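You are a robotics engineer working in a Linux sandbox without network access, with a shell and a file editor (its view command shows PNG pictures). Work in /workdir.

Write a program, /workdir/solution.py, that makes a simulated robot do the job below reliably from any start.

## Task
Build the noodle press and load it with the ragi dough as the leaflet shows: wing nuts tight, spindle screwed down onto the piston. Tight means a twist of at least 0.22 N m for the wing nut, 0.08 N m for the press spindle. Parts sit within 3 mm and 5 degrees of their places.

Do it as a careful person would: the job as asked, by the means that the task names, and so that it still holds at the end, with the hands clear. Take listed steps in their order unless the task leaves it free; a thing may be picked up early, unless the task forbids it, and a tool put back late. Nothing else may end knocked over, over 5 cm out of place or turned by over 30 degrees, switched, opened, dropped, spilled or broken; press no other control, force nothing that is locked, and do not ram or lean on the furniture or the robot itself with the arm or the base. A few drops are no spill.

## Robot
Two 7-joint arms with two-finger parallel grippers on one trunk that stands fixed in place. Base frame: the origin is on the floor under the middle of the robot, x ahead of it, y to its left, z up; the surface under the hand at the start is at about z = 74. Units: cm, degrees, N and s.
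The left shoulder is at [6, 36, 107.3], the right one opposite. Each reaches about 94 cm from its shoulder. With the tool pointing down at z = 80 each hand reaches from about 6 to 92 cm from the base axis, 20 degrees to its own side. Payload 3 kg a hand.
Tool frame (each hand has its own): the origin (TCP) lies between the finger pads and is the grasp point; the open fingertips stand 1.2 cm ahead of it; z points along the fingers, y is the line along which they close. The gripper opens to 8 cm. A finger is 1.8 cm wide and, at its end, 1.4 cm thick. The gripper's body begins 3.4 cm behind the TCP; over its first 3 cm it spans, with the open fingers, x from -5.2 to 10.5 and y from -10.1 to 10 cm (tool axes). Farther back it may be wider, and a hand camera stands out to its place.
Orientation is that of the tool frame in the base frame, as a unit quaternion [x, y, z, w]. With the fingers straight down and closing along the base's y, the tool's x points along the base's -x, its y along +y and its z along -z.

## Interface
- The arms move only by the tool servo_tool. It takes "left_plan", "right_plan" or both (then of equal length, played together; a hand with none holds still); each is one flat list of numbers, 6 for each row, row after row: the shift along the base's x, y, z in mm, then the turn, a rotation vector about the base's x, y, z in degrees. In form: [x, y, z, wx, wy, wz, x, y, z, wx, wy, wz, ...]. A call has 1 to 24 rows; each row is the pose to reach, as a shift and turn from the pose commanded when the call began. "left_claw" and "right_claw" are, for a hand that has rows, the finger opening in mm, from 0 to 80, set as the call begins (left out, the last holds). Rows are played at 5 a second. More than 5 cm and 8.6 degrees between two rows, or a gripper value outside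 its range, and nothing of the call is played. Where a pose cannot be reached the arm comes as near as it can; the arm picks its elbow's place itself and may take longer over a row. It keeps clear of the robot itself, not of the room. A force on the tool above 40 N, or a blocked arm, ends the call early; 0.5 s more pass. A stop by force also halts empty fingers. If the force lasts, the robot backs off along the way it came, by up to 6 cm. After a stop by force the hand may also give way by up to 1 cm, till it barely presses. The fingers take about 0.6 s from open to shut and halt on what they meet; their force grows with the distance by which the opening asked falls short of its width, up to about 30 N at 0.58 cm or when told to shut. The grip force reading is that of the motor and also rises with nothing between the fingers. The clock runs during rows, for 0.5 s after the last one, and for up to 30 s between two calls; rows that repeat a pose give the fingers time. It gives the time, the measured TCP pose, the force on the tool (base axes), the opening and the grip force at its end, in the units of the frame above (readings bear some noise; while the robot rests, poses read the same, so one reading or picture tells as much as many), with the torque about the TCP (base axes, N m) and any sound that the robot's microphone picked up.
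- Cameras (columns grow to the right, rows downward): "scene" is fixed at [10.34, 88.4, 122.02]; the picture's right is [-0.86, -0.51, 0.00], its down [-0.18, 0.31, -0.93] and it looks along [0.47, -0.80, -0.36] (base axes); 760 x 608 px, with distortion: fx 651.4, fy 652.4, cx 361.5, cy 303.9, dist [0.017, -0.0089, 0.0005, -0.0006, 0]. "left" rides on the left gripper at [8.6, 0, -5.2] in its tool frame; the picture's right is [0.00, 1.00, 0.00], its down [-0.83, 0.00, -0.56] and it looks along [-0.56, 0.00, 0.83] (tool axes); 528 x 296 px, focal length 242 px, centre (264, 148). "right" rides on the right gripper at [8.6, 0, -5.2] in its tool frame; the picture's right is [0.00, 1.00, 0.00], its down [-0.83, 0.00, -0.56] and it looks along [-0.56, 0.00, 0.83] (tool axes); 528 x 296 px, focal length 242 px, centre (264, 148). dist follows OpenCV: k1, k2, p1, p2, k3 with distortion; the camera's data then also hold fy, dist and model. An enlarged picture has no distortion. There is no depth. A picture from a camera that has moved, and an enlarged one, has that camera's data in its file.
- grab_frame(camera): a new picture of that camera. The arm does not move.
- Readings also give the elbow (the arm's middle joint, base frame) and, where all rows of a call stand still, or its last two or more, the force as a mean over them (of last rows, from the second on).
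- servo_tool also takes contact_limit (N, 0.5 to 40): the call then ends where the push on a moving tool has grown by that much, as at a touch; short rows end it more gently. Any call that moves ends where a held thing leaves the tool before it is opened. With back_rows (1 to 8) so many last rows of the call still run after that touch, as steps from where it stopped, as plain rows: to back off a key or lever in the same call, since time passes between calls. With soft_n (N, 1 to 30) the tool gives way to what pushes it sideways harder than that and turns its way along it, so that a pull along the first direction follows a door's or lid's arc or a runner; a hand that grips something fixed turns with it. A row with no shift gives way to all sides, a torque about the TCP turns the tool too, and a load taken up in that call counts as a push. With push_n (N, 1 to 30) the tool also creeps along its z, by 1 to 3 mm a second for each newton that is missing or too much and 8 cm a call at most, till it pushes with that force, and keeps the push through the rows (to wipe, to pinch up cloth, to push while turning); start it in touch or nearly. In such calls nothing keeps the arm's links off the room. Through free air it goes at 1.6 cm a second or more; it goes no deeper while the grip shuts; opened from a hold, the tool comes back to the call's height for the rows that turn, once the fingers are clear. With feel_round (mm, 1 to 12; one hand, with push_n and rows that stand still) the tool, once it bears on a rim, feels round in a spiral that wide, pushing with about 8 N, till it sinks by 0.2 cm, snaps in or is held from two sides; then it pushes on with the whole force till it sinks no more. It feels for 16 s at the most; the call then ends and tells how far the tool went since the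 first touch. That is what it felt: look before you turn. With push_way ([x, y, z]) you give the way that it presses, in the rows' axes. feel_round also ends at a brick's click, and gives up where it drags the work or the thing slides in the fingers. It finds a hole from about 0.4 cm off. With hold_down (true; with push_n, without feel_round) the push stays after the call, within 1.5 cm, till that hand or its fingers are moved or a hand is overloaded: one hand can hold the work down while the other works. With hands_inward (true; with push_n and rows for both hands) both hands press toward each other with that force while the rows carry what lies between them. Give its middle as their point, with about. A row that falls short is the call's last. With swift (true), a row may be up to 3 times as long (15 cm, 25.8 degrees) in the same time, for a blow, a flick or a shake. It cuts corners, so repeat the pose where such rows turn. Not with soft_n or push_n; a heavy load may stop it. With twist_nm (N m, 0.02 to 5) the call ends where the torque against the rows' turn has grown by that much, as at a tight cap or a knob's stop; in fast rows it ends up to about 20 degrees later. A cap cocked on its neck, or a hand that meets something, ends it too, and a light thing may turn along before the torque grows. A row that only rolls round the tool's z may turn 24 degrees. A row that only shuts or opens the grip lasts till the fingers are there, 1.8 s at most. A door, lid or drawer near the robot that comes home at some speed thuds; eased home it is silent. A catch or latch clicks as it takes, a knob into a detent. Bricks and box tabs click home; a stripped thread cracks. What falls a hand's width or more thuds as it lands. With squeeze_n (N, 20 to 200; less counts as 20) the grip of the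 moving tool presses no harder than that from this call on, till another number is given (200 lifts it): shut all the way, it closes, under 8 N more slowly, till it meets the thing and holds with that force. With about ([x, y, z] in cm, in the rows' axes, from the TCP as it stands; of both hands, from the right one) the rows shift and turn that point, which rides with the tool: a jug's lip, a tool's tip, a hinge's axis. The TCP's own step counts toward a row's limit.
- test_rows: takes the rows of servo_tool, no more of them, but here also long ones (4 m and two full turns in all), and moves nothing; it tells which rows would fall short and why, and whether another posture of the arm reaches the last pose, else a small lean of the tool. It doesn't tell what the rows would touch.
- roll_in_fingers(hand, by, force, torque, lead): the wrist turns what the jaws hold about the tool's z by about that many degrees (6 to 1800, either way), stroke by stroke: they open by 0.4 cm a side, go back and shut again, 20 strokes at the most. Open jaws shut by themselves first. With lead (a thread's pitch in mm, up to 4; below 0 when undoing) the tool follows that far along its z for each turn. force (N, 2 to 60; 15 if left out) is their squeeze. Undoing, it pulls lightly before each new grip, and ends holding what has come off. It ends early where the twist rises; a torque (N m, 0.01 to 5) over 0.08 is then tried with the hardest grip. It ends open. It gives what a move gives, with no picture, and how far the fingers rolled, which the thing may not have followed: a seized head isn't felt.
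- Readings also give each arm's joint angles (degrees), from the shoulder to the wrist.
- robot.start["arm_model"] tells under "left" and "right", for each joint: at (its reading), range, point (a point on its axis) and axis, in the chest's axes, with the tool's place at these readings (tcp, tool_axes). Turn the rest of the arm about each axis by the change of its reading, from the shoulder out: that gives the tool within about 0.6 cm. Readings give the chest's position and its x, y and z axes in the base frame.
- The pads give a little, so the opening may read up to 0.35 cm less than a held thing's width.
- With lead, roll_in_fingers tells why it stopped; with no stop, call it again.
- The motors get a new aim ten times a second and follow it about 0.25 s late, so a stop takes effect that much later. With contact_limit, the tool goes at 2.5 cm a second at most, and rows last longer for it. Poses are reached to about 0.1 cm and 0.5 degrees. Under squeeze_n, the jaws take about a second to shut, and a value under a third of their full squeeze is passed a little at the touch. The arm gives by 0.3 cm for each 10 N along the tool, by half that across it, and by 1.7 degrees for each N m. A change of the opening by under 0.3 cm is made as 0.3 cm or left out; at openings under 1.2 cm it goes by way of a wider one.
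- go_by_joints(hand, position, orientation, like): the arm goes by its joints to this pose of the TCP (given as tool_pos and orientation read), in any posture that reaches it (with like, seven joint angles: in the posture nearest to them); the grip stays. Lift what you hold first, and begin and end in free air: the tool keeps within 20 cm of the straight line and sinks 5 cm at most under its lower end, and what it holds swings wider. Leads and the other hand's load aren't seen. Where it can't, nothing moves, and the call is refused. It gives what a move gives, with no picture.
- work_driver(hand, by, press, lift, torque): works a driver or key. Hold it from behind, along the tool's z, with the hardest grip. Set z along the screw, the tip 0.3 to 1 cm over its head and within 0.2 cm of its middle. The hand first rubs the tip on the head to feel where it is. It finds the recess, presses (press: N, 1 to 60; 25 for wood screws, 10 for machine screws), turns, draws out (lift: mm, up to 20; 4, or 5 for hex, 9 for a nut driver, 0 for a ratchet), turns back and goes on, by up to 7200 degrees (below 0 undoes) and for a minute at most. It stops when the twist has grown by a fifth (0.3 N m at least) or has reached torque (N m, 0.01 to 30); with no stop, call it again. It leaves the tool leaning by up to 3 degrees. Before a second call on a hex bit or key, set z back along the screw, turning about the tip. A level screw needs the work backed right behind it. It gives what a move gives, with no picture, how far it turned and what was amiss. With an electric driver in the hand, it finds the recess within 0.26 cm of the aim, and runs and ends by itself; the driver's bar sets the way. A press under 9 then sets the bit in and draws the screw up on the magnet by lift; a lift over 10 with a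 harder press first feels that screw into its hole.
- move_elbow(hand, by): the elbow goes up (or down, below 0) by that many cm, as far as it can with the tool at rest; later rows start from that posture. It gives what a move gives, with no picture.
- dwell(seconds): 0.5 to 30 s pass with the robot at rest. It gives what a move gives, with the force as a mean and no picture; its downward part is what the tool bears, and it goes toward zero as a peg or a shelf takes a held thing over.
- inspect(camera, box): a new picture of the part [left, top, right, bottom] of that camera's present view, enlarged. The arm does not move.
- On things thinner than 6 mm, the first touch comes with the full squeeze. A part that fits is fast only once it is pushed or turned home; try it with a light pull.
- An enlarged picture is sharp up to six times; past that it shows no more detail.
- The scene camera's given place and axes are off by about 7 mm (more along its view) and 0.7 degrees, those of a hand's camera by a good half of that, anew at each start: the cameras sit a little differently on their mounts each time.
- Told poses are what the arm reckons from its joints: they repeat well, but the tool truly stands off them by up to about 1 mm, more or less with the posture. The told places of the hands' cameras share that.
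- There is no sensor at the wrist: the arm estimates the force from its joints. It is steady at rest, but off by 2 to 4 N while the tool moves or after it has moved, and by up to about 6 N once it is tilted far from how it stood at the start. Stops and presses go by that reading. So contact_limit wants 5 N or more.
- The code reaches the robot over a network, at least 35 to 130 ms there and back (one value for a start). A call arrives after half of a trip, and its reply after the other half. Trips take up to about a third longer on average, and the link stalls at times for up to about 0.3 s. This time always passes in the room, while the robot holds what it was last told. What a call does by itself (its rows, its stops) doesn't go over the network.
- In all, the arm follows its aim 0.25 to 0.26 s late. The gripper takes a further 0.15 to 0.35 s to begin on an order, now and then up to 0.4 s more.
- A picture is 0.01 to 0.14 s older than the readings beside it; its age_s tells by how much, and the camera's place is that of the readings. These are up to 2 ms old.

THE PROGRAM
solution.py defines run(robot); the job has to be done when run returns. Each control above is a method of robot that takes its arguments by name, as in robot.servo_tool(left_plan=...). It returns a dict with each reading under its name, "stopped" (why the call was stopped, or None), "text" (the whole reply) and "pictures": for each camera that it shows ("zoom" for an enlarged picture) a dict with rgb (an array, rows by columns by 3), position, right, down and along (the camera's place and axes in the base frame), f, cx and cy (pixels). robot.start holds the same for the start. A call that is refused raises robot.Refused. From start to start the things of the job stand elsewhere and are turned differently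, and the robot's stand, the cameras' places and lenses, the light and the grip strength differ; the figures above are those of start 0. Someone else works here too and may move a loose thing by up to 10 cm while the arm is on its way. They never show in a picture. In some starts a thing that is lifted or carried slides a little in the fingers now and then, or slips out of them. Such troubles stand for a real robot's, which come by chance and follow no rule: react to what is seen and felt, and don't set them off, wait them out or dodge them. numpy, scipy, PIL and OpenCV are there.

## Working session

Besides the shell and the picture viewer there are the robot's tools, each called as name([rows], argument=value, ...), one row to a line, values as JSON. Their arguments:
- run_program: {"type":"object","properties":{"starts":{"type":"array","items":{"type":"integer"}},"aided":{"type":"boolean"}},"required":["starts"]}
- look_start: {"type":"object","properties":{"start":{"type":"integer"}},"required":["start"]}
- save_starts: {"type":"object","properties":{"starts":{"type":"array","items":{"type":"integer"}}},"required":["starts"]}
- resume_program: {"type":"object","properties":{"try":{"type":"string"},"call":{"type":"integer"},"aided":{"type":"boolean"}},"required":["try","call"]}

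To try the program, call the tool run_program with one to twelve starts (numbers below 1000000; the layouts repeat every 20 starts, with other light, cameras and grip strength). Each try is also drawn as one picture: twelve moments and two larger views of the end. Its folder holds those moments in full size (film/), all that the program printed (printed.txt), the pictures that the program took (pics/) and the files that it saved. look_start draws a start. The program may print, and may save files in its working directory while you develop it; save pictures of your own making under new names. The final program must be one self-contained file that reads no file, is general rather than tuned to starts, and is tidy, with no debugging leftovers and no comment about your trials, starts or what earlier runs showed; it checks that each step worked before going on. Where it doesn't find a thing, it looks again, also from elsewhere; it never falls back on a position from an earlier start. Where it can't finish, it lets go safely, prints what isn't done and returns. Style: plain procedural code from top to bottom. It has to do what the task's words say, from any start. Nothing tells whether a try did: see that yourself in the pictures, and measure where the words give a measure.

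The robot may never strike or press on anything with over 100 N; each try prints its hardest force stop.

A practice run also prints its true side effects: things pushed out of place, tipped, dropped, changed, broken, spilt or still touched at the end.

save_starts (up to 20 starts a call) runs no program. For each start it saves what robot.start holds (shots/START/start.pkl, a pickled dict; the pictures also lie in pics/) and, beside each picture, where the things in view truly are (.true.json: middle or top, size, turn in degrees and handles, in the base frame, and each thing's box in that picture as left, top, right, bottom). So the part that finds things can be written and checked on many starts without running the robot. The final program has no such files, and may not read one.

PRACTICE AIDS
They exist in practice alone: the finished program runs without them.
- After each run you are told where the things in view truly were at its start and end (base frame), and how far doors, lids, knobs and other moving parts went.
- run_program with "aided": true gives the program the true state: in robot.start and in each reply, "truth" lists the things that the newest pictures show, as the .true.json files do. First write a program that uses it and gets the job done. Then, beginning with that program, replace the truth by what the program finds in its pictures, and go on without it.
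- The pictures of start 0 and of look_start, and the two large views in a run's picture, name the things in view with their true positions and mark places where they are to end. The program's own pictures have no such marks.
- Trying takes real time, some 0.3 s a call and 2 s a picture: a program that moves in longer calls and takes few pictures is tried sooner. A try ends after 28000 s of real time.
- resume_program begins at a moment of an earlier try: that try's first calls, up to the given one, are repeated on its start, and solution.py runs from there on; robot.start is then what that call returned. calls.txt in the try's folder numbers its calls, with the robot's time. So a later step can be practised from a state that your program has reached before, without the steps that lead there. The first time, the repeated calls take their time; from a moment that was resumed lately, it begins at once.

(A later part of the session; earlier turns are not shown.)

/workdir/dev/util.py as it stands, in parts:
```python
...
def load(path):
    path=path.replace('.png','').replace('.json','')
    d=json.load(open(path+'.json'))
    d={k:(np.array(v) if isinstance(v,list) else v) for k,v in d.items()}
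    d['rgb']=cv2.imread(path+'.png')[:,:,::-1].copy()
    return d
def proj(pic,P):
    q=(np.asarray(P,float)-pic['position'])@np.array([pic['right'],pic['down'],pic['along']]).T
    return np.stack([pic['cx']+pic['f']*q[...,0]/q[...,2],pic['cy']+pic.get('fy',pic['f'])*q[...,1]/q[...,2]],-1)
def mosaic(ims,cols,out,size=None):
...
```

run_program(starts=[0,1,2,3,4,5,6,8,9,10])

```text
start 0: the program ran to its end; ended at 28 s after 28 calls; force stops 0; side effects: none; picture: runs/008_start0/film.png
truly, at the start (base frame, cm): press base middle [61.5, 4.6, 82.0], turned -84.0 degrees; steel noodle dish middle [54.7, 21.5, 75.2], turned -91.0 degrees; barrel cradle middle [71.0, 23.2, 75.8], turned -90.0 degrees; head plate middle [83.1, 43.0, 75.0], turned -24.0 degrees; press barrel middle [46.3, -35.6, 77.0], turned 74.0 degrees; noodle die middle [57.8, -36.4, 74.6], turned 49.0 degrees; ragi dough middle [50.9, -19.5, 75.9], turned -99.0 degrees; brass piston middle [60.9, -17.4, 75.6], turned -152.0 degrees; black press leg middle [77.7, -21.4, 76.7], turned 113.0 degrees; steel press sleeve middle [75.3, 12.4, 77.1], turned 64.0 degrees; black press leg middle [42.7, -24.5, 76.7], turned 101.0 degrees; steel press sleeve middle [47.0, -2.2, 77.1], turned 84.0 degrees; black press leg middle [78.0, -39.8, 76.7], turned 31.0 degrees; steel press sleeve middle [61.2, -25.5, 77.1], turned 66.0 degrees; wing nut middle [76.9, -28.2, 74.9], turned 93.0 degrees; wing nut middle [47.0, 3.8, 74.9], turned -50.0 degrees
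truly, at the end (base frame, cm): press base middle [61.5, 4.6, 82.0], turned -84.0 degrees; steel noodle dish middle [54.7, 21.5, 75.2], turned -91.0 degrees; barrel cradle middle [71.0, 23.2, 75.8], turned -90.0 degrees; head plate middle [83.1, 43.0, 75.0], turned -24.0 degrees; press barrel middle [46.3, -35.6, 77.0], turned 74.0 degrees; noodle die middle [57.8, -36.4, 74.6], turned 49.0 degrees; ragi dough middle [50.9, -19.5, 75.9], turned -99.0 degrees; brass piston middle [60.9, -17.4, 75.6], turned -152.0 degrees; black press leg middle [77.7, -21.4, 76.7], turned 113.0 degrees; steel press sleeve middle [75.3, 12.4, 77.1], turned 64.0 degrees; black press leg middle [42.7, -24.5, 76.7], turned 101.0 degrees; steel press sleeve middle [47.0, -2.2, 77.1], turned 84.0 degrees; black press leg middle [78.0, -39.8, 76.7], turned 31.0 degrees; steel press sleeve middle [61.2, -25.5, 77.1], turned 66.0 degrees; wing nut middle [76.9, -28.2, 74.9], turned 93.0 degrees; wing nut middle [47.0, 3.8, 74.9], turned -50.0 degrees

start 1: the program ran to its end; ended at 28 s after 28 calls; force stops 0; side effects: none; picture: runs/008_start1/film.png
truly, at the start (base frame, cm): press base middle [58.3, 9.6, 82.0], turned -90.0 degrees; steel noodle dish middle [39.7, 9.7, 75.2], turned 136.0 degrees; barrel cradle middle [68.1, 28.3, 75.8], turned -99.0 degrees; head plate middle [79.6, 46.1, 75.0], turned 2.0 degrees; press barrel middle [67.4, -18.2, 77.0], turned -121.0 degrees; noodle die middle [56.3, -32.1, 74.6], turned -39.0 degrees; ragi dough middle [43.3, -10.4, 75.9], turned -70.0 degrees; brass piston middle [42.2, -24.2, 75.6], turned -169.0 degrees; black press leg middle [37.1, -0.3, 76.7], turned 18.0 degrees; steel press sleeve middle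 [74.9, -11.2, 77.1], turned -157.0 degrees; black press leg middle [63.9, -25.6, 76.7], turned -169.0 degrees; steel press sleeve middle [58.5, -13.2, 77.1], turned -2.0 degrees; black press leg middle [67.9, -10.2, 76.7], turned 82.0 degrees; steel press sleeve middle [70.2, 8.4, 77.1], turned 103.0 degrees; wing nut middle [47.2, 25.8, 74.9], turned -103.0 degrees; wing nut middle [75.6, -20.1, 74.9], turned -21.0 degrees
truly, at the end (base frame, cm): press base middle [58.3, 9.6, 82.0], turned -90.0 degrees; steel noodle dish middle [39.7, 9.7, 75.2], turned 136.0 degrees; barrel cradle middle [68.1, 28.3, 75.8], turned -99.0 degrees; head plate middle [79.6, 46.1, 75.0], turned 2.0 degrees; press barrel middle [67.4, -18.2, 77.0], turned -121.0 degrees; noodle die middle [56.3, -32.1, 74.6], turned -39.0 degrees; ragi dough middle [43.3, -10.4, 75.9], turned -70.0 degrees; brass piston middle [42.2, -24.2, 75.6], turned -169.0 degrees; black press leg middle [37.1, -0.3, 76.7], turned 18.0 degrees; steel press sleeve middle [74.9, -11.2, 77.1], turned -157.0 degrees; black press leg middle [63.9, -25.6, 76.7], turned -169.0 degrees; steel press sleeve middle [58.5, -13.2, 77.1], turned -2.0 degrees; black press leg middle [67.9, -10.2, 76.7], turned 82.0 degrees; steel press sleeve middle [70.2, 8.4, 77.1], turned 103.0 degrees; wing nut middle [47.2, 25.8, 74.9], turned -103.0 degrees; wing nut middle [75.6, -20.1, 74.9], turned -21.0 degrees

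start 2: the program ran to its end; ended at 26 s after 28 calls; force stops 0; side effects: none; picture: runs/008_start2/film.png
truly, at the start (base frame, cm): press base middle [52.3, 19.8, 82.0], turned -90.0 degrees; steel noodle dish middle [32.3, 31.4, 75.2], turned 77.0 degrees; barrel cradle middle [56.8, 39.6, 75.8], turned -76.0 degrees; head plate middle [61.9, 59.7, 75.0], turned -46.0 degrees; press barrel middle [72.2, -12.5, 77.0], turned 3.0 degrees; noodle die middle [55.3, 2.3, 74.6], turned 144.0 degrees; ragi dough middle [31.4, 7.3, 75.9], turned -82.0 degrees; brass piston middle [44.5, 1.1, 75.6], turned -48.0 degrees; black press leg middle [56.5, -13.3, 76.7], turned -85.0 degrees; steel press sleeve middle [32.2, 22.1, 77.1], turned -171.0 degrees; black press leg middle [58.5, -4.1, 76.7], turned -168.0 degrees; steel press sleeve middle [37.1, -10.8, 77.1], turned -25.0 degrees; black press leg middle [49.7, -16.3, 76.7], turned -94.0 degrees; steel press sleeve middle [40.3, -6.3, 77.1], turned 86.0 degrees; wing nut middle [44.4, 33.7, 74.9], turned 49.0 degrees; wing nut middle [42.1, -15.9, 74.9], turned 41.0 degrees
truly, at the end (base frame, cm): press base middle [52.3, 19.8, 82.0], turned -90.0 degrees; steel noodle dish middle [32.3, 31.4, 75.2], turned 77.0 degrees; barrel cradle middle [56.8, 39.6, 75.8], turned -76.0 degrees; head plate middle [61.9, 59.7, 75.0], turned -46.0 degrees; press barrel middle [72.2, -12.5, 77.0], turned 3.0 degrees; noodle die middle [55.3, 2.3, 74.6], turned 144.0 degrees; ragi dough middle [31.4, 7.3, 75.9], turned -82.0 degrees; brass piston middle [44.5, 1.1, 75.6], turned -48.0 degrees; black press leg middle [56.5, -13.3, 76.7], turned -85.0 degrees; steel press sleeve middle [32.2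, 22.1, 77.1], turned -171.0 degrees; black press leg middle [58.5, -4.1, 76.7], turned -168.0 degrees; steel press sleeve middle [37.1, -10.8, 77.1], turned -25.0 degrees; black press leg middle [49.7, -16.3, 76.7], turned -94.0 degrees; steel press sleeve middle [40.3, -6.3, 77.1], turned 86.0 degrees; wing nut middle [44.4, 33.7, 74.9], turned 49.0 degrees; wing nut middle [42.1, -15.9, 74.9], turned 41.0 degrees

start 3: the program ran to its end; ended at 27 s after 28 calls; force stops 0; side effects: none; picture: runs/008_start3/film.png
truly, at the start (base frame, cm): press base middle [46.2, 8.8, 82.0], turned -89.0 degrees; steel noodle dish middle [39.6, 24.8, 75.2], turned 8.0 degrees; barrel cradle middle [56.0, 31.5, 75.8], turned -80.0 degrees; head plate middle [68.0, 50.1, 75.0], turned 26.0 degrees; press barrel middle [34.8, -20.7, 77.0], turned -18.0 degrees; noodle die middle [43.3, -8.6, 74.6], turned -71.0 degrees; ragi dough middle [33.5, -10.0, 75.9], turned -90.0 degrees; brass piston middle [68.0, -25.6, 75.6], turned -158.0 degrees; black press leg middle [61.3, -6.8, 76.7], turned -98.0 degrees; steel press sleeve middle [27.3, 1.5, 77.1], turned -88.0 degrees; black press leg middle [68.0, -12.7, 76.7], turned 173.0 degrees; steel press sleeve middle [42.3, -27.8, 77.1], turned 29.0 degrees; black press leg middle [31.6, 1.9, 76.7], turned -22.0 degrees; steel press sleeve middle [55.6, -7.6, 77.1], turned -71.0 degrees; wing nut middle [63.8, 4.0, 74.9], turned -67.0 degrees; wing nut middle [33.4, -2.6, 74.9], turned -10.0 degrees
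truly, at the end (base frame, cm): press base middle [46.2, 8.8, 82.0], turned -89.0 degrees; steel noodle dish middle [39.6, 24.8, 75.2], turned 8.0 degrees; barrel cradle middle [56.0, 31.5, 75.8], turned -80.0 degrees; head plate middle [68.0, 50.1, 75.0], turned 26.0 degrees; press barrel middle [34.8, -20.7, 77.0], turned -18.0 degrees; noodle die middle [43.3, -8.6, 74.6], turned -71.0 degrees; ragi dough middle [33.5, -10.0, 75.9], turned -90.0 degrees; brass piston middle [68.0, -25.6, 75.6], turned -158.0 degrees; black press leg middle [61.3, -6.8, 76.7], turned -98.0 degrees; steel press sleeve middle [27.3, 1.5, 77.1], turned -88.0 degrees; black press leg middle [68.0, -12.7, 76.7], turned 173.0 degrees; steel press sleeve middle [42.3, -27.8, 77.1], turned 29.0 degrees; black press leg middle [31.6, 1.9, 76.7], turned -22.0 degrees; steel press sleeve middle [55.6, -7.6, 77.1], turned -71.0 degrees; wing nut middle [63.8, 4.0, 74.9], turned -67.0 degrees; wing nut middle [33.4, -2.6, 74.9], turned -10.0 degrees

start 4: the program ran to its end; ended at 26 s after 28 calls; force stops 0; side effects: none; picture: runs/008_start4/film.png
truly, at the start (base frame, cm): press base middle [48.0, 25.0, 82.0], turned -90.0 degrees; steel noodle dish middle [31.1, 40.6, 75.2], turned 25.0 degrees; barrel cradle middle [54.7, 43.6, 75.8], turned -84.0 degrees; head plate middle [58.4, 61.8, 75.0], turned -173.0 degrees; press barrel middle [58.3, -0.7, 77.0], turned -36.0 degrees; noodle die middle [29.7, -4.9, 74.6], turned -76.0 degrees; ragi dough middle [31.7, 6.5, 75.9], turned -91.0 degrees; brass piston middle [32.2, 24.2, 75.6], turned 50.0 degrees; black press leg middle [51.3, -17.0, 76.7], turned -45.0 degrees; steel press sleeve middle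 [48.3, 3.3, 77.1], turned -16.0 degrees; black press leg middle [43.2, -2.1, 76.7], turned 57.0 degrees; steel press sleeve middle [40.5, 8.4, 77.1], turned -57.0 degrees; black press leg middle [55.9, -12.5, 76.7], turned -178.0 degrees; steel press sleeve middle [37.3, -16.4, 77.1], turned 48.0 degrees; wing nut middle [52.1, 10.9, 74.9], turned -21.0 degrees; wing nut middle [49.1, -4.7, 74.9], turned -67.0 degrees
truly, at the end (base frame, cm): press base middle [48.0, 25.0, 82.0], turned -90.0 degrees; steel noodle dish middle [31.1, 40.6, 75.2], turned 25.0 degrees; barrel cradle middle [54.7, 43.6, 75.8], turned -84.0 degrees; head plate middle [58.4, 61.8, 75.0], turned -173.0 degrees; press barrel middle [58.3, -0.7, 77.0], turned -36.0 degrees; noodle die middle [29.7, -4.9, 74.6], turned -76.0 degrees; ragi dough middle [31.7, 6.5, 75.9], turned -91.0 degrees; brass piston middle [32.2, 24.2, 75.6], turned 50.0 degrees; black press leg middle [51.3, -17.0, 76.7], turned -45.0 degrees; steel press sleeve middle [48.3, 3.3, 77.1], turned -16.0 degrees; black press leg middle [43.2, -2.1, 76.7], turned 57.0 degrees; steel press sleeve middle [40.5, 8.4, 77.1], turned -57.0 degrees; black press leg middle [55.9, -12.5, 76.7], turned -178.0 degrees; steel press sleeve middle [37.3, -16.4, 77.1], turned 48.0 degrees; wing nut middle [52.1, 10.9, 74.9], turned -21.0 degrees; wing nut middle [49.1, -4.7, 74.9], turned -67.0 degrees

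start 5: the program ran to its end; ended at 27 s after 28 calls; force stops 0; side effects: none; picture: runs/008_start5/film.png
truly, at the start (base frame, cm): press base middle [47.2, 9.7, 82.0], turned -91.0 degrees; steel noodle dish middle [30.8, 12.7, 75.2], turned -167.0 degrees; barrel cradle middle [52.6, 30.0, 75.8], turned -79.0 degrees; head plate middle [57.3, 52.4, 75.0], turned 55.0 degrees; press barrel middle [53.6, -28.6, 77.0], turned 9.0 degrees; noodle die middle [32.3, -0.3, 74.6], turned -22.0 degrees; ragi dough middle [38.6, -15.2, 75.9], turned -63.0 degrees; brass piston middle [44.0, -28.0, 75.6], turned 72.0 degrees; black press leg middle [57.0, -17.2, 76.7], turned 172.0 degrees; steel press sleeve middle [61.0, 10.0, 77.1], turned 44.0 degrees; black press leg middle [64.6, -24.9, 76.7], turned 165.0 degrees; steel press sleeve middle [60.5, -3.9, 77.1], turned 126.0 degrees; black press leg middle [58.1, -12.3, 76.7], turned -70.0 degrees; steel press sleeve middle [53.8, -4.9, 77.1], turned 145.0 degrees; wing nut middle [30.1, -27.6, 74.9], turned 66.0 degrees; wing nut middle [60.9, 15.6, 74.9], turned -113.0 degrees
truly, at the end (base frame, cm): press base middle [47.2, 9.7, 82.0], turned -91.0 degrees; steel noodle dish middle [30.8, 12.7, 75.2], turned -167.0 degrees; barrel cradle middle [52.6, 30.0, 75.8], turned -79.0 degrees; head plate middle [57.3, 52.4, 75.0], turned 55.0 degrees; press barrel middle [53.6, -28.6, 77.0], turned 9.0 degrees; noodle die middle [32.3, -0.3, 74.6], turned -22.0 degrees; ragi dough middle [38.6, -15.2, 75.9], turned -63.0 degrees; brass piston middle [44.0, -28.0, 75.6], turned 72.0 degrees; black press leg middle [57.0, -17.2, 76.7], turned 172.0 degrees; steel press sleeve middle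 [61.0, 10.0, 77.1], turned 44.0 degrees; black press leg middle [64.6, -24.9, 76.7], turned 165.0 degrees; steel press sleeve middle [60.5, -3.9, 77.1], turned 126.0 degrees; black press leg middle [58.1, -12.3, 76.7], turned -70.0 degrees; steel press sleeve middle [53.8, -4.9, 77.1], turned 145.0 degrees; wing nut middle [30.1, -27.6, 74.9], turned 66.0 degrees; wing nut middle [60.9, 15.6, 74.9], turned -113.0 degrees

start 6: the program ran to its end; ended at 28 s after 28 calls; force stops 0; side effects: none; picture: runs/008_start6/film.png
truly, at the start (base frame, cm): press base middle [46.5, 19.6, 82.0], turned -90.0 degrees; steel noodle dish middle [35.2, 35.7, 75.2], turned -86.0 degrees; barrel cradle middle [52.3, 43.6, 75.8], turned -82.0 degrees; head plate middle [49.9, 64.7, 75.0], turned 69.0 degrees; press barrel middle [46.3, 1.1, 77.0], turned 98.0 degrees; noodle die middle [57.8, -2.9, 74.6], turned -134.0 degrees; ragi dough middle [32.5, 3.0, 75.9], turned -96.0 degrees; brass piston middle [73.7, -1.4, 75.6], turned 6.0 degrees; black press leg middle [47.5, -8.4, 76.7], turned 54.0 degrees; steel press sleeve middle [51.6, 32.9, 77.1], turned 8.0 degrees; black press leg middle [64.2, 9.2, 76.7], turned 175.0 degrees; steel press sleeve middle [30.9, -14.9, 77.1], turned 100.0 degrees; black press leg middle [29.4, -7.8, 76.7], turned -158.0 degrees; steel press sleeve middle [63.5, 4.3, 77.1], turned -37.0 degrees; wing nut middle [50.9, -21.8, 74.9], turned 174.0 degrees; wing nut middle [39.9, -9.3, 74.9], turned -133.0 degrees
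truly, at the end (base frame, cm): press base middle [46.5, 19.6, 82.0], turned -90.0 degrees; steel noodle dish middle [35.2, 35.7, 75.2], turned -86.0 degrees; barrel cradle middle [52.3, 43.6, 75.8], turned -82.0 degrees; head plate middle [49.9, 64.7, 75.0], turned 69.0 degrees; press barrel middle [46.3, 1.1, 77.0], turned 98.0 degrees; noodle die middle [57.8, -2.9, 74.6], turned -134.0 degrees; ragi dough middle [32.5, 3.0, 75.9], turned -96.0 degrees; brass piston middle [73.7, -1.4, 75.6], turned 6.0 degrees; black press leg middle [47.5, -8.4, 76.7], turned 54.0 degrees; steel press sleeve middle [51.6, 32.9, 77.1], turned 8.0 degrees; black press leg middle [64.2, 9.2, 76.7], turned 175.0 degrees; steel press sleeve middle [30.9, -14.9, 77.1], turned 100.0 degrees; black press leg middle [29.4, -7.8, 76.7], turned -158.0 degrees; steel press sleeve middle [63.5, 4.3, 77.1], turned -37.0 degrees; wing nut middle [50.9, -21.8, 74.9], turned 174.0 degrees; wing nut middle [39.9, -9.3, 74.9], turned -133.0 degrees

start 8: the program ran to its end; ended at 30 s after 28 calls; force stops 0; side effects: none; picture: runs/008_start8/film.png
truly, at the start (base frame, cm): press base middle [67.3, 14.2, 82.0], turned 179.0 degrees; steel noodle dish middle [47.9, 31.2, 75.2], turned 93.0 degrees; barrel cradle middle [69.0, 38.0, 75.8], turned -78.0 degrees; head plate middle [55.0, 61.5, 75.0], turned 12.0 degrees; press barrel middle [80.2, -24.1, 77.0], turned 164.0 degrees; noodle die middle [74.4, -6.0, 74.6], turned -141.0 degrees; ragi dough middle [48.5, -5.0, 75.9], turned -90.0 degrees; brass piston middle [43.8, 6.0, 75.6], turned -26.0 degrees; black press leg middle [50.8, -24.1, 76.7], turned -115.0 degrees; steel press sleeve middle [51.7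, 15.3, 77.1], turned 112.0 degrees; black press leg middle [83.2, -11.1, 76.7], turned 99.0 degrees; steel press sleeve middle [64.7, -17.5, 77.1], turned 64.0 degrees; black press leg middle [49.0, -15.0, 76.7], turned -119.0 degrees; steel press sleeve middle [63.1, -3.0, 77.1], turned -50.0 degrees; wing nut middle [60.8, -11.1, 74.9], turned 17.0 degrees; wing nut middle [46.2, 13.7, 74.9], turned -60.0 degrees
truly, at the end (base frame, cm): press base middle [67.3, 14.2, 82.0], turned 179.0 degrees; steel noodle dish middle [47.9, 31.2, 75.2], turned 93.0 degrees; barrel cradle middle [69.0, 38.0, 75.8], turned -78.0 degrees; head plate middle [55.0, 61.5, 75.0], turned 12.0 degrees; press barrel middle [80.2, -24.1, 77.0], turned 164.0 degrees; noodle die middle [74.4, -6.0, 74.6], turned -141.0 degrees; ragi dough middle [48.5, -5.0, 75.9], turned -90.0 degrees; brass piston middle [43.8, 6.0, 75.6], turned -26.0 degrees; black press leg middle [50.8, -24.1, 76.7], turned -115.0 degrees; steel press sleeve middle [51.7, 15.3, 77.1], turned 112.0 degrees; black press leg middle [83.2, -11.1, 76.7], turned 99.0 degrees; steel press sleeve middle [64.7, -17.5, 77.1], turned 64.0 degrees; black press leg middle [49.0, -15.0, 76.7], turned -119.0 degrees; steel press sleeve middle [63.1, -3.0, 77.1], turned -50.0 degrees; wing nut middle [60.8, -11.1, 74.9], turned 17.0 degrees; wing nut middle [46.2, 13.7, 74.9], turned -60.0 degrees

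start 9: the program ran to its end; ended at 29 s after 28 calls; force stops 0; side effects: none; picture: runs/008_start9/film.png
truly, at the start (base frame, cm): press base middle [46.1, 7.4, 82.0], turned -100.0 degrees; steel noodle dish middle [32.5, 26.5, 75.2], turned 148.0 degrees; barrel cradle middle [52.2, 27.0, 75.8], turned -86.0 degrees; head plate middle [52.5, 56.3, 75.0], turned 72.0 degrees; press barrel middle [44.7, -8.8, 77.0], turned -169.0 degrees; noodle die middle [39.0, -23.9, 74.6], turned 137.0 degrees; ragi dough middle [33.4, -8.8, 75.9], turned -91.0 degrees; brass piston middle [31.2, -19.0, 75.6], turned 73.0 degrees; black press leg middle [56.3, -13.3, 76.7], turned -149.0 degrees; steel press sleeve middle [64.5, 20.2, 77.1], turned -117.0 degrees; black press leg middle [52.8, -31.1, 76.7], turned 127.0 degrees; steel press sleeve middle [48.7, -36.2, 77.1], turned -6.0 degrees; black press leg middle [63.9, -5.0, 76.7], turned -107.0 degrees; steel press sleeve middle [59.1, 5.0, 77.1], turned -21.0 degrees; wing nut middle [29.5, -30.1, 74.9], turned -91.0 degrees; wing nut middle [48.9, -21.9, 74.9], turned -72.0 degrees
truly, at the end (base frame, cm): press base middle [46.1, 7.4, 82.0], turned -100.0 degrees; steel noodle dish middle [32.5, 26.5, 75.2], turned 148.0 degrees; barrel cradle middle [52.2, 27.0, 75.8], turned -86.0 degrees; head plate middle [52.5, 56.3, 75.0], turned 72.0 degrees; press barrel middle [44.7, -8.8, 77.0], turned -169.0 degrees; noodle die middle [39.0, -23.9, 74.6], turned 137.0 degrees; ragi dough middle [33.4, -8.8, 75.9], turned -91.0 degrees; brass piston middle [31.2, -19.0, 75.6], turned 73.0 degrees; black press leg middle [56.3, -13.3, 76.7], turned -149.0 degrees; steel press sleeve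 middle [64.5, 20.2, 77.1], turned -117.0 degrees; black press leg middle [52.8, -31.1, 76.7], turned 127.0 degrees; steel press sleeve middle [48.7, -36.2, 77.1], turned -6.0 degrees; black press leg middle [63.9, -5.0, 76.7], turned -107.0 degrees; steel press sleeve middle [59.1, 5.0, 77.1], turned -21.0 degrees; wing nut middle [29.5, -30.1, 74.9], turned -91.0 degrees; wing nut middle [48.9, -21.9, 74.9], turned -72.0 degrees

start 10: the program ran to its end; ended at 26 s after 28 calls; force stops 0; side effects: none; picture: runs/008_start10/film.png
truly, at the start (base frame, cm): press base middle [61.1, 4.9, 82.0], turned -90.0 degrees; steel noodle dish middle [42.3, 16.1, 75.2], turned 77.0 degrees; barrel cradle middle [65.2, 24.0, 75.8], turned -98.0 degrees; head plate middle [65.6, 43.1, 75.0], turned -21.0 degrees; press barrel middle [64.7, -21.0, 77.0], turned 64.0 degrees; noodle die middle [47.4, -5.0, 74.6], turned 99.0 degrees; ragi dough middle [44.0, -20.4, 75.9], turned -93.0 degrees; brass piston middle [53.2, -16.7, 75.6], turned -126.0 degrees; black press leg middle [70.1, -12.7, 76.7], turned 179.0 degrees; steel press sleeve middle [73.4, 6.5, 77.1], turned 31.0 degrees; black press leg middle [55.7, -10.6, 76.7], turned 175.0 degrees; steel press sleeve middle [64.4, -13.9, 77.1], turned 137.0 degrees; black press leg middle [45.7, 2.2, 76.7], turned -86.0 degrees; steel press sleeve middle [51.8, -28.4, 77.1], turned 138.0 degrees; wing nut middle [78.9, -26.8, 74.9], turned -58.0 degrees; wing nut middle [58.1, -33.8, 74.9], turned 60.0 degrees
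truly, at the end (base frame, cm): press base middle [61.1, 4.9, 82.0], turned -90.0 degrees; steel noodle dish middle [42.3, 16.1, 75.2], turned 77.0 degrees; barrel cradle middle [65.2, 24.0, 75.8], turned -98.0 degrees; head plate middle [65.6, 43.1, 75.0], turned -21.0 degrees; press barrel middle [64.7, -21.0, 77.0], turned 64.0 degrees; noodle die middle [47.4, -5.0, 74.6], turned 99.0 degrees; ragi dough middle [44.0, -20.4, 75.9], turned -93.0 degrees; brass piston middle [53.2, -16.7, 75.6], turned -126.0 degrees; black press leg middle [70.1, -12.7, 76.7], turned 179.0 degrees; steel press sleeve middle [73.4, 6.5, 77.1], turned 31.0 degrees; black press leg middle [55.7, -10.6, 76.7], turned 175.0 degrees; steel press sleeve middle [64.4, -13.9, 77.1], turned 137.0 degrees; black press leg middle [45.7, 2.2, 76.7], turned -86.0 degrees; steel press sleeve middle [51.8, -28.4, 77.1], turned 138.0 degrees; wing nut middle [78.9, -26.8, 74.9], turned -58.0 degrees; wing nut middle [58.1, -33.8, 74.9], turned 60.0 degrees
```

```bash
cd /workdir; cat > dev/mos.py <<'EOF'
import pickle,sys
sys.path.insert(0,'dev')
from util import *
D=pickle.load(open(sys.argv[1],'rb'))
ims=[d[1]['rgb'][::-1,::-1,::-1] for d in D]
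order=[8,9,2,3,7,10,1,4,6,11,0,5]
mosaic([ims[i] for i in order],4,'/tmp/m1.png',(480,270))
EOF
python dev/mos.py runs/008_start9/D.pkl; cp /tmp/m1.png /tmp/ma.png; python dev/mos.py runs/008_start3/D.pkl; python -c "
import cv2,numpy as np
cv2.imwrite('/tmp/m1.png',np.vstack([cv2.imread('/tmp/ma.png'),cv2.imread('/tmp/m1.png')]))"
```

```text
(no output)
```

View /tmp/m1.png

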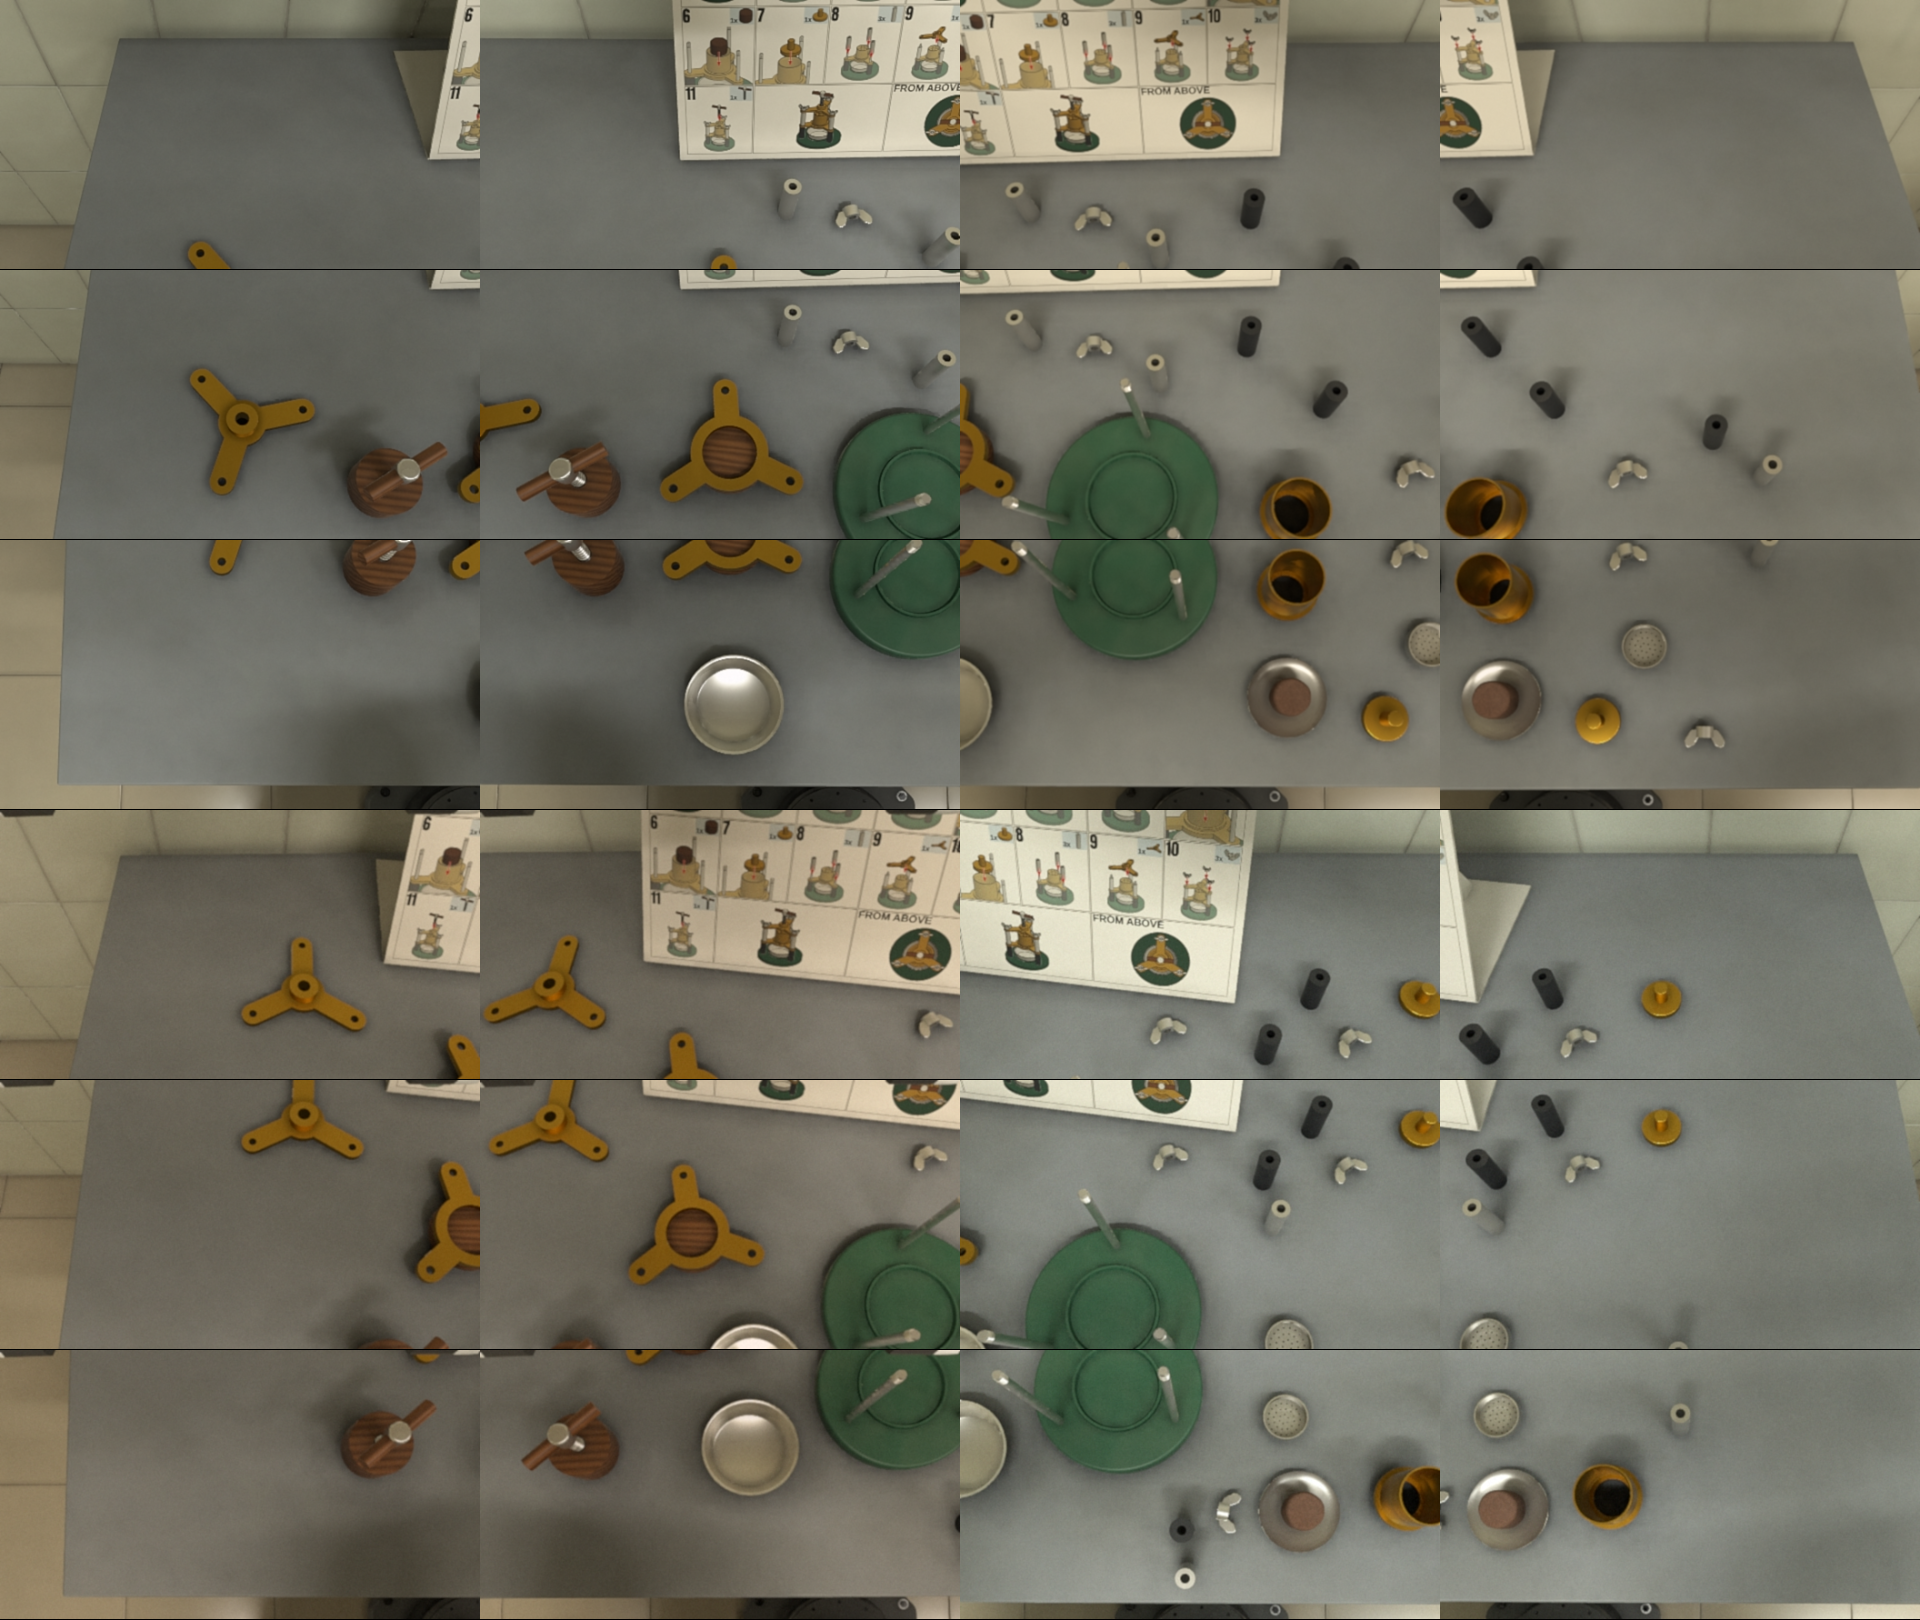

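```bash
cd /workdir && cat > dev/leaf.py <<'EOF'
import pickle,sys,json
sys.path.insert(0,'dev')
from util import *
out=[]
for s in (0,1,2,3,4,5,6,8,9,10):
    D=pickle.load(open(f'runs/008_start{s}/D.pkl','rb'))
    X,Y=np.meshgrid(np.arange(100,55,-.2),np.arange(70,-30,-.2),indexing='ij')
    P=np.stack([X,Y,X*0+74],-1); im=np.zeros(X.shape+(3,),np.uint8); best=np.full(X.shape,1e9)
    for h,p,_ in D:
        uv=proj(p,P).astype(np.float32); d=np.maximum(abs(uv[...,0]-264)/264,abs(uv[...,1]-148)/148)
        m=(d<1)&(abs(uv[...,0]-264)<best); best[m]=abs(uv[...,0]-264)[m]
        im[m]=cv2.remap(p['rgb'],uv[...,0],uv[...,1],1)[m]
    out.append(im[:,:,::-1].copy())
    br=(im.min(2)>150).astype(np.uint8); br=cv2.morphologyEx(br,cv2.MORPH_CLOSE,np.ones((3,3)))
mosaic(out,3,'/tmp/m1.png')
EOF
python dev/leaf.py
```

```text
(no output)
```

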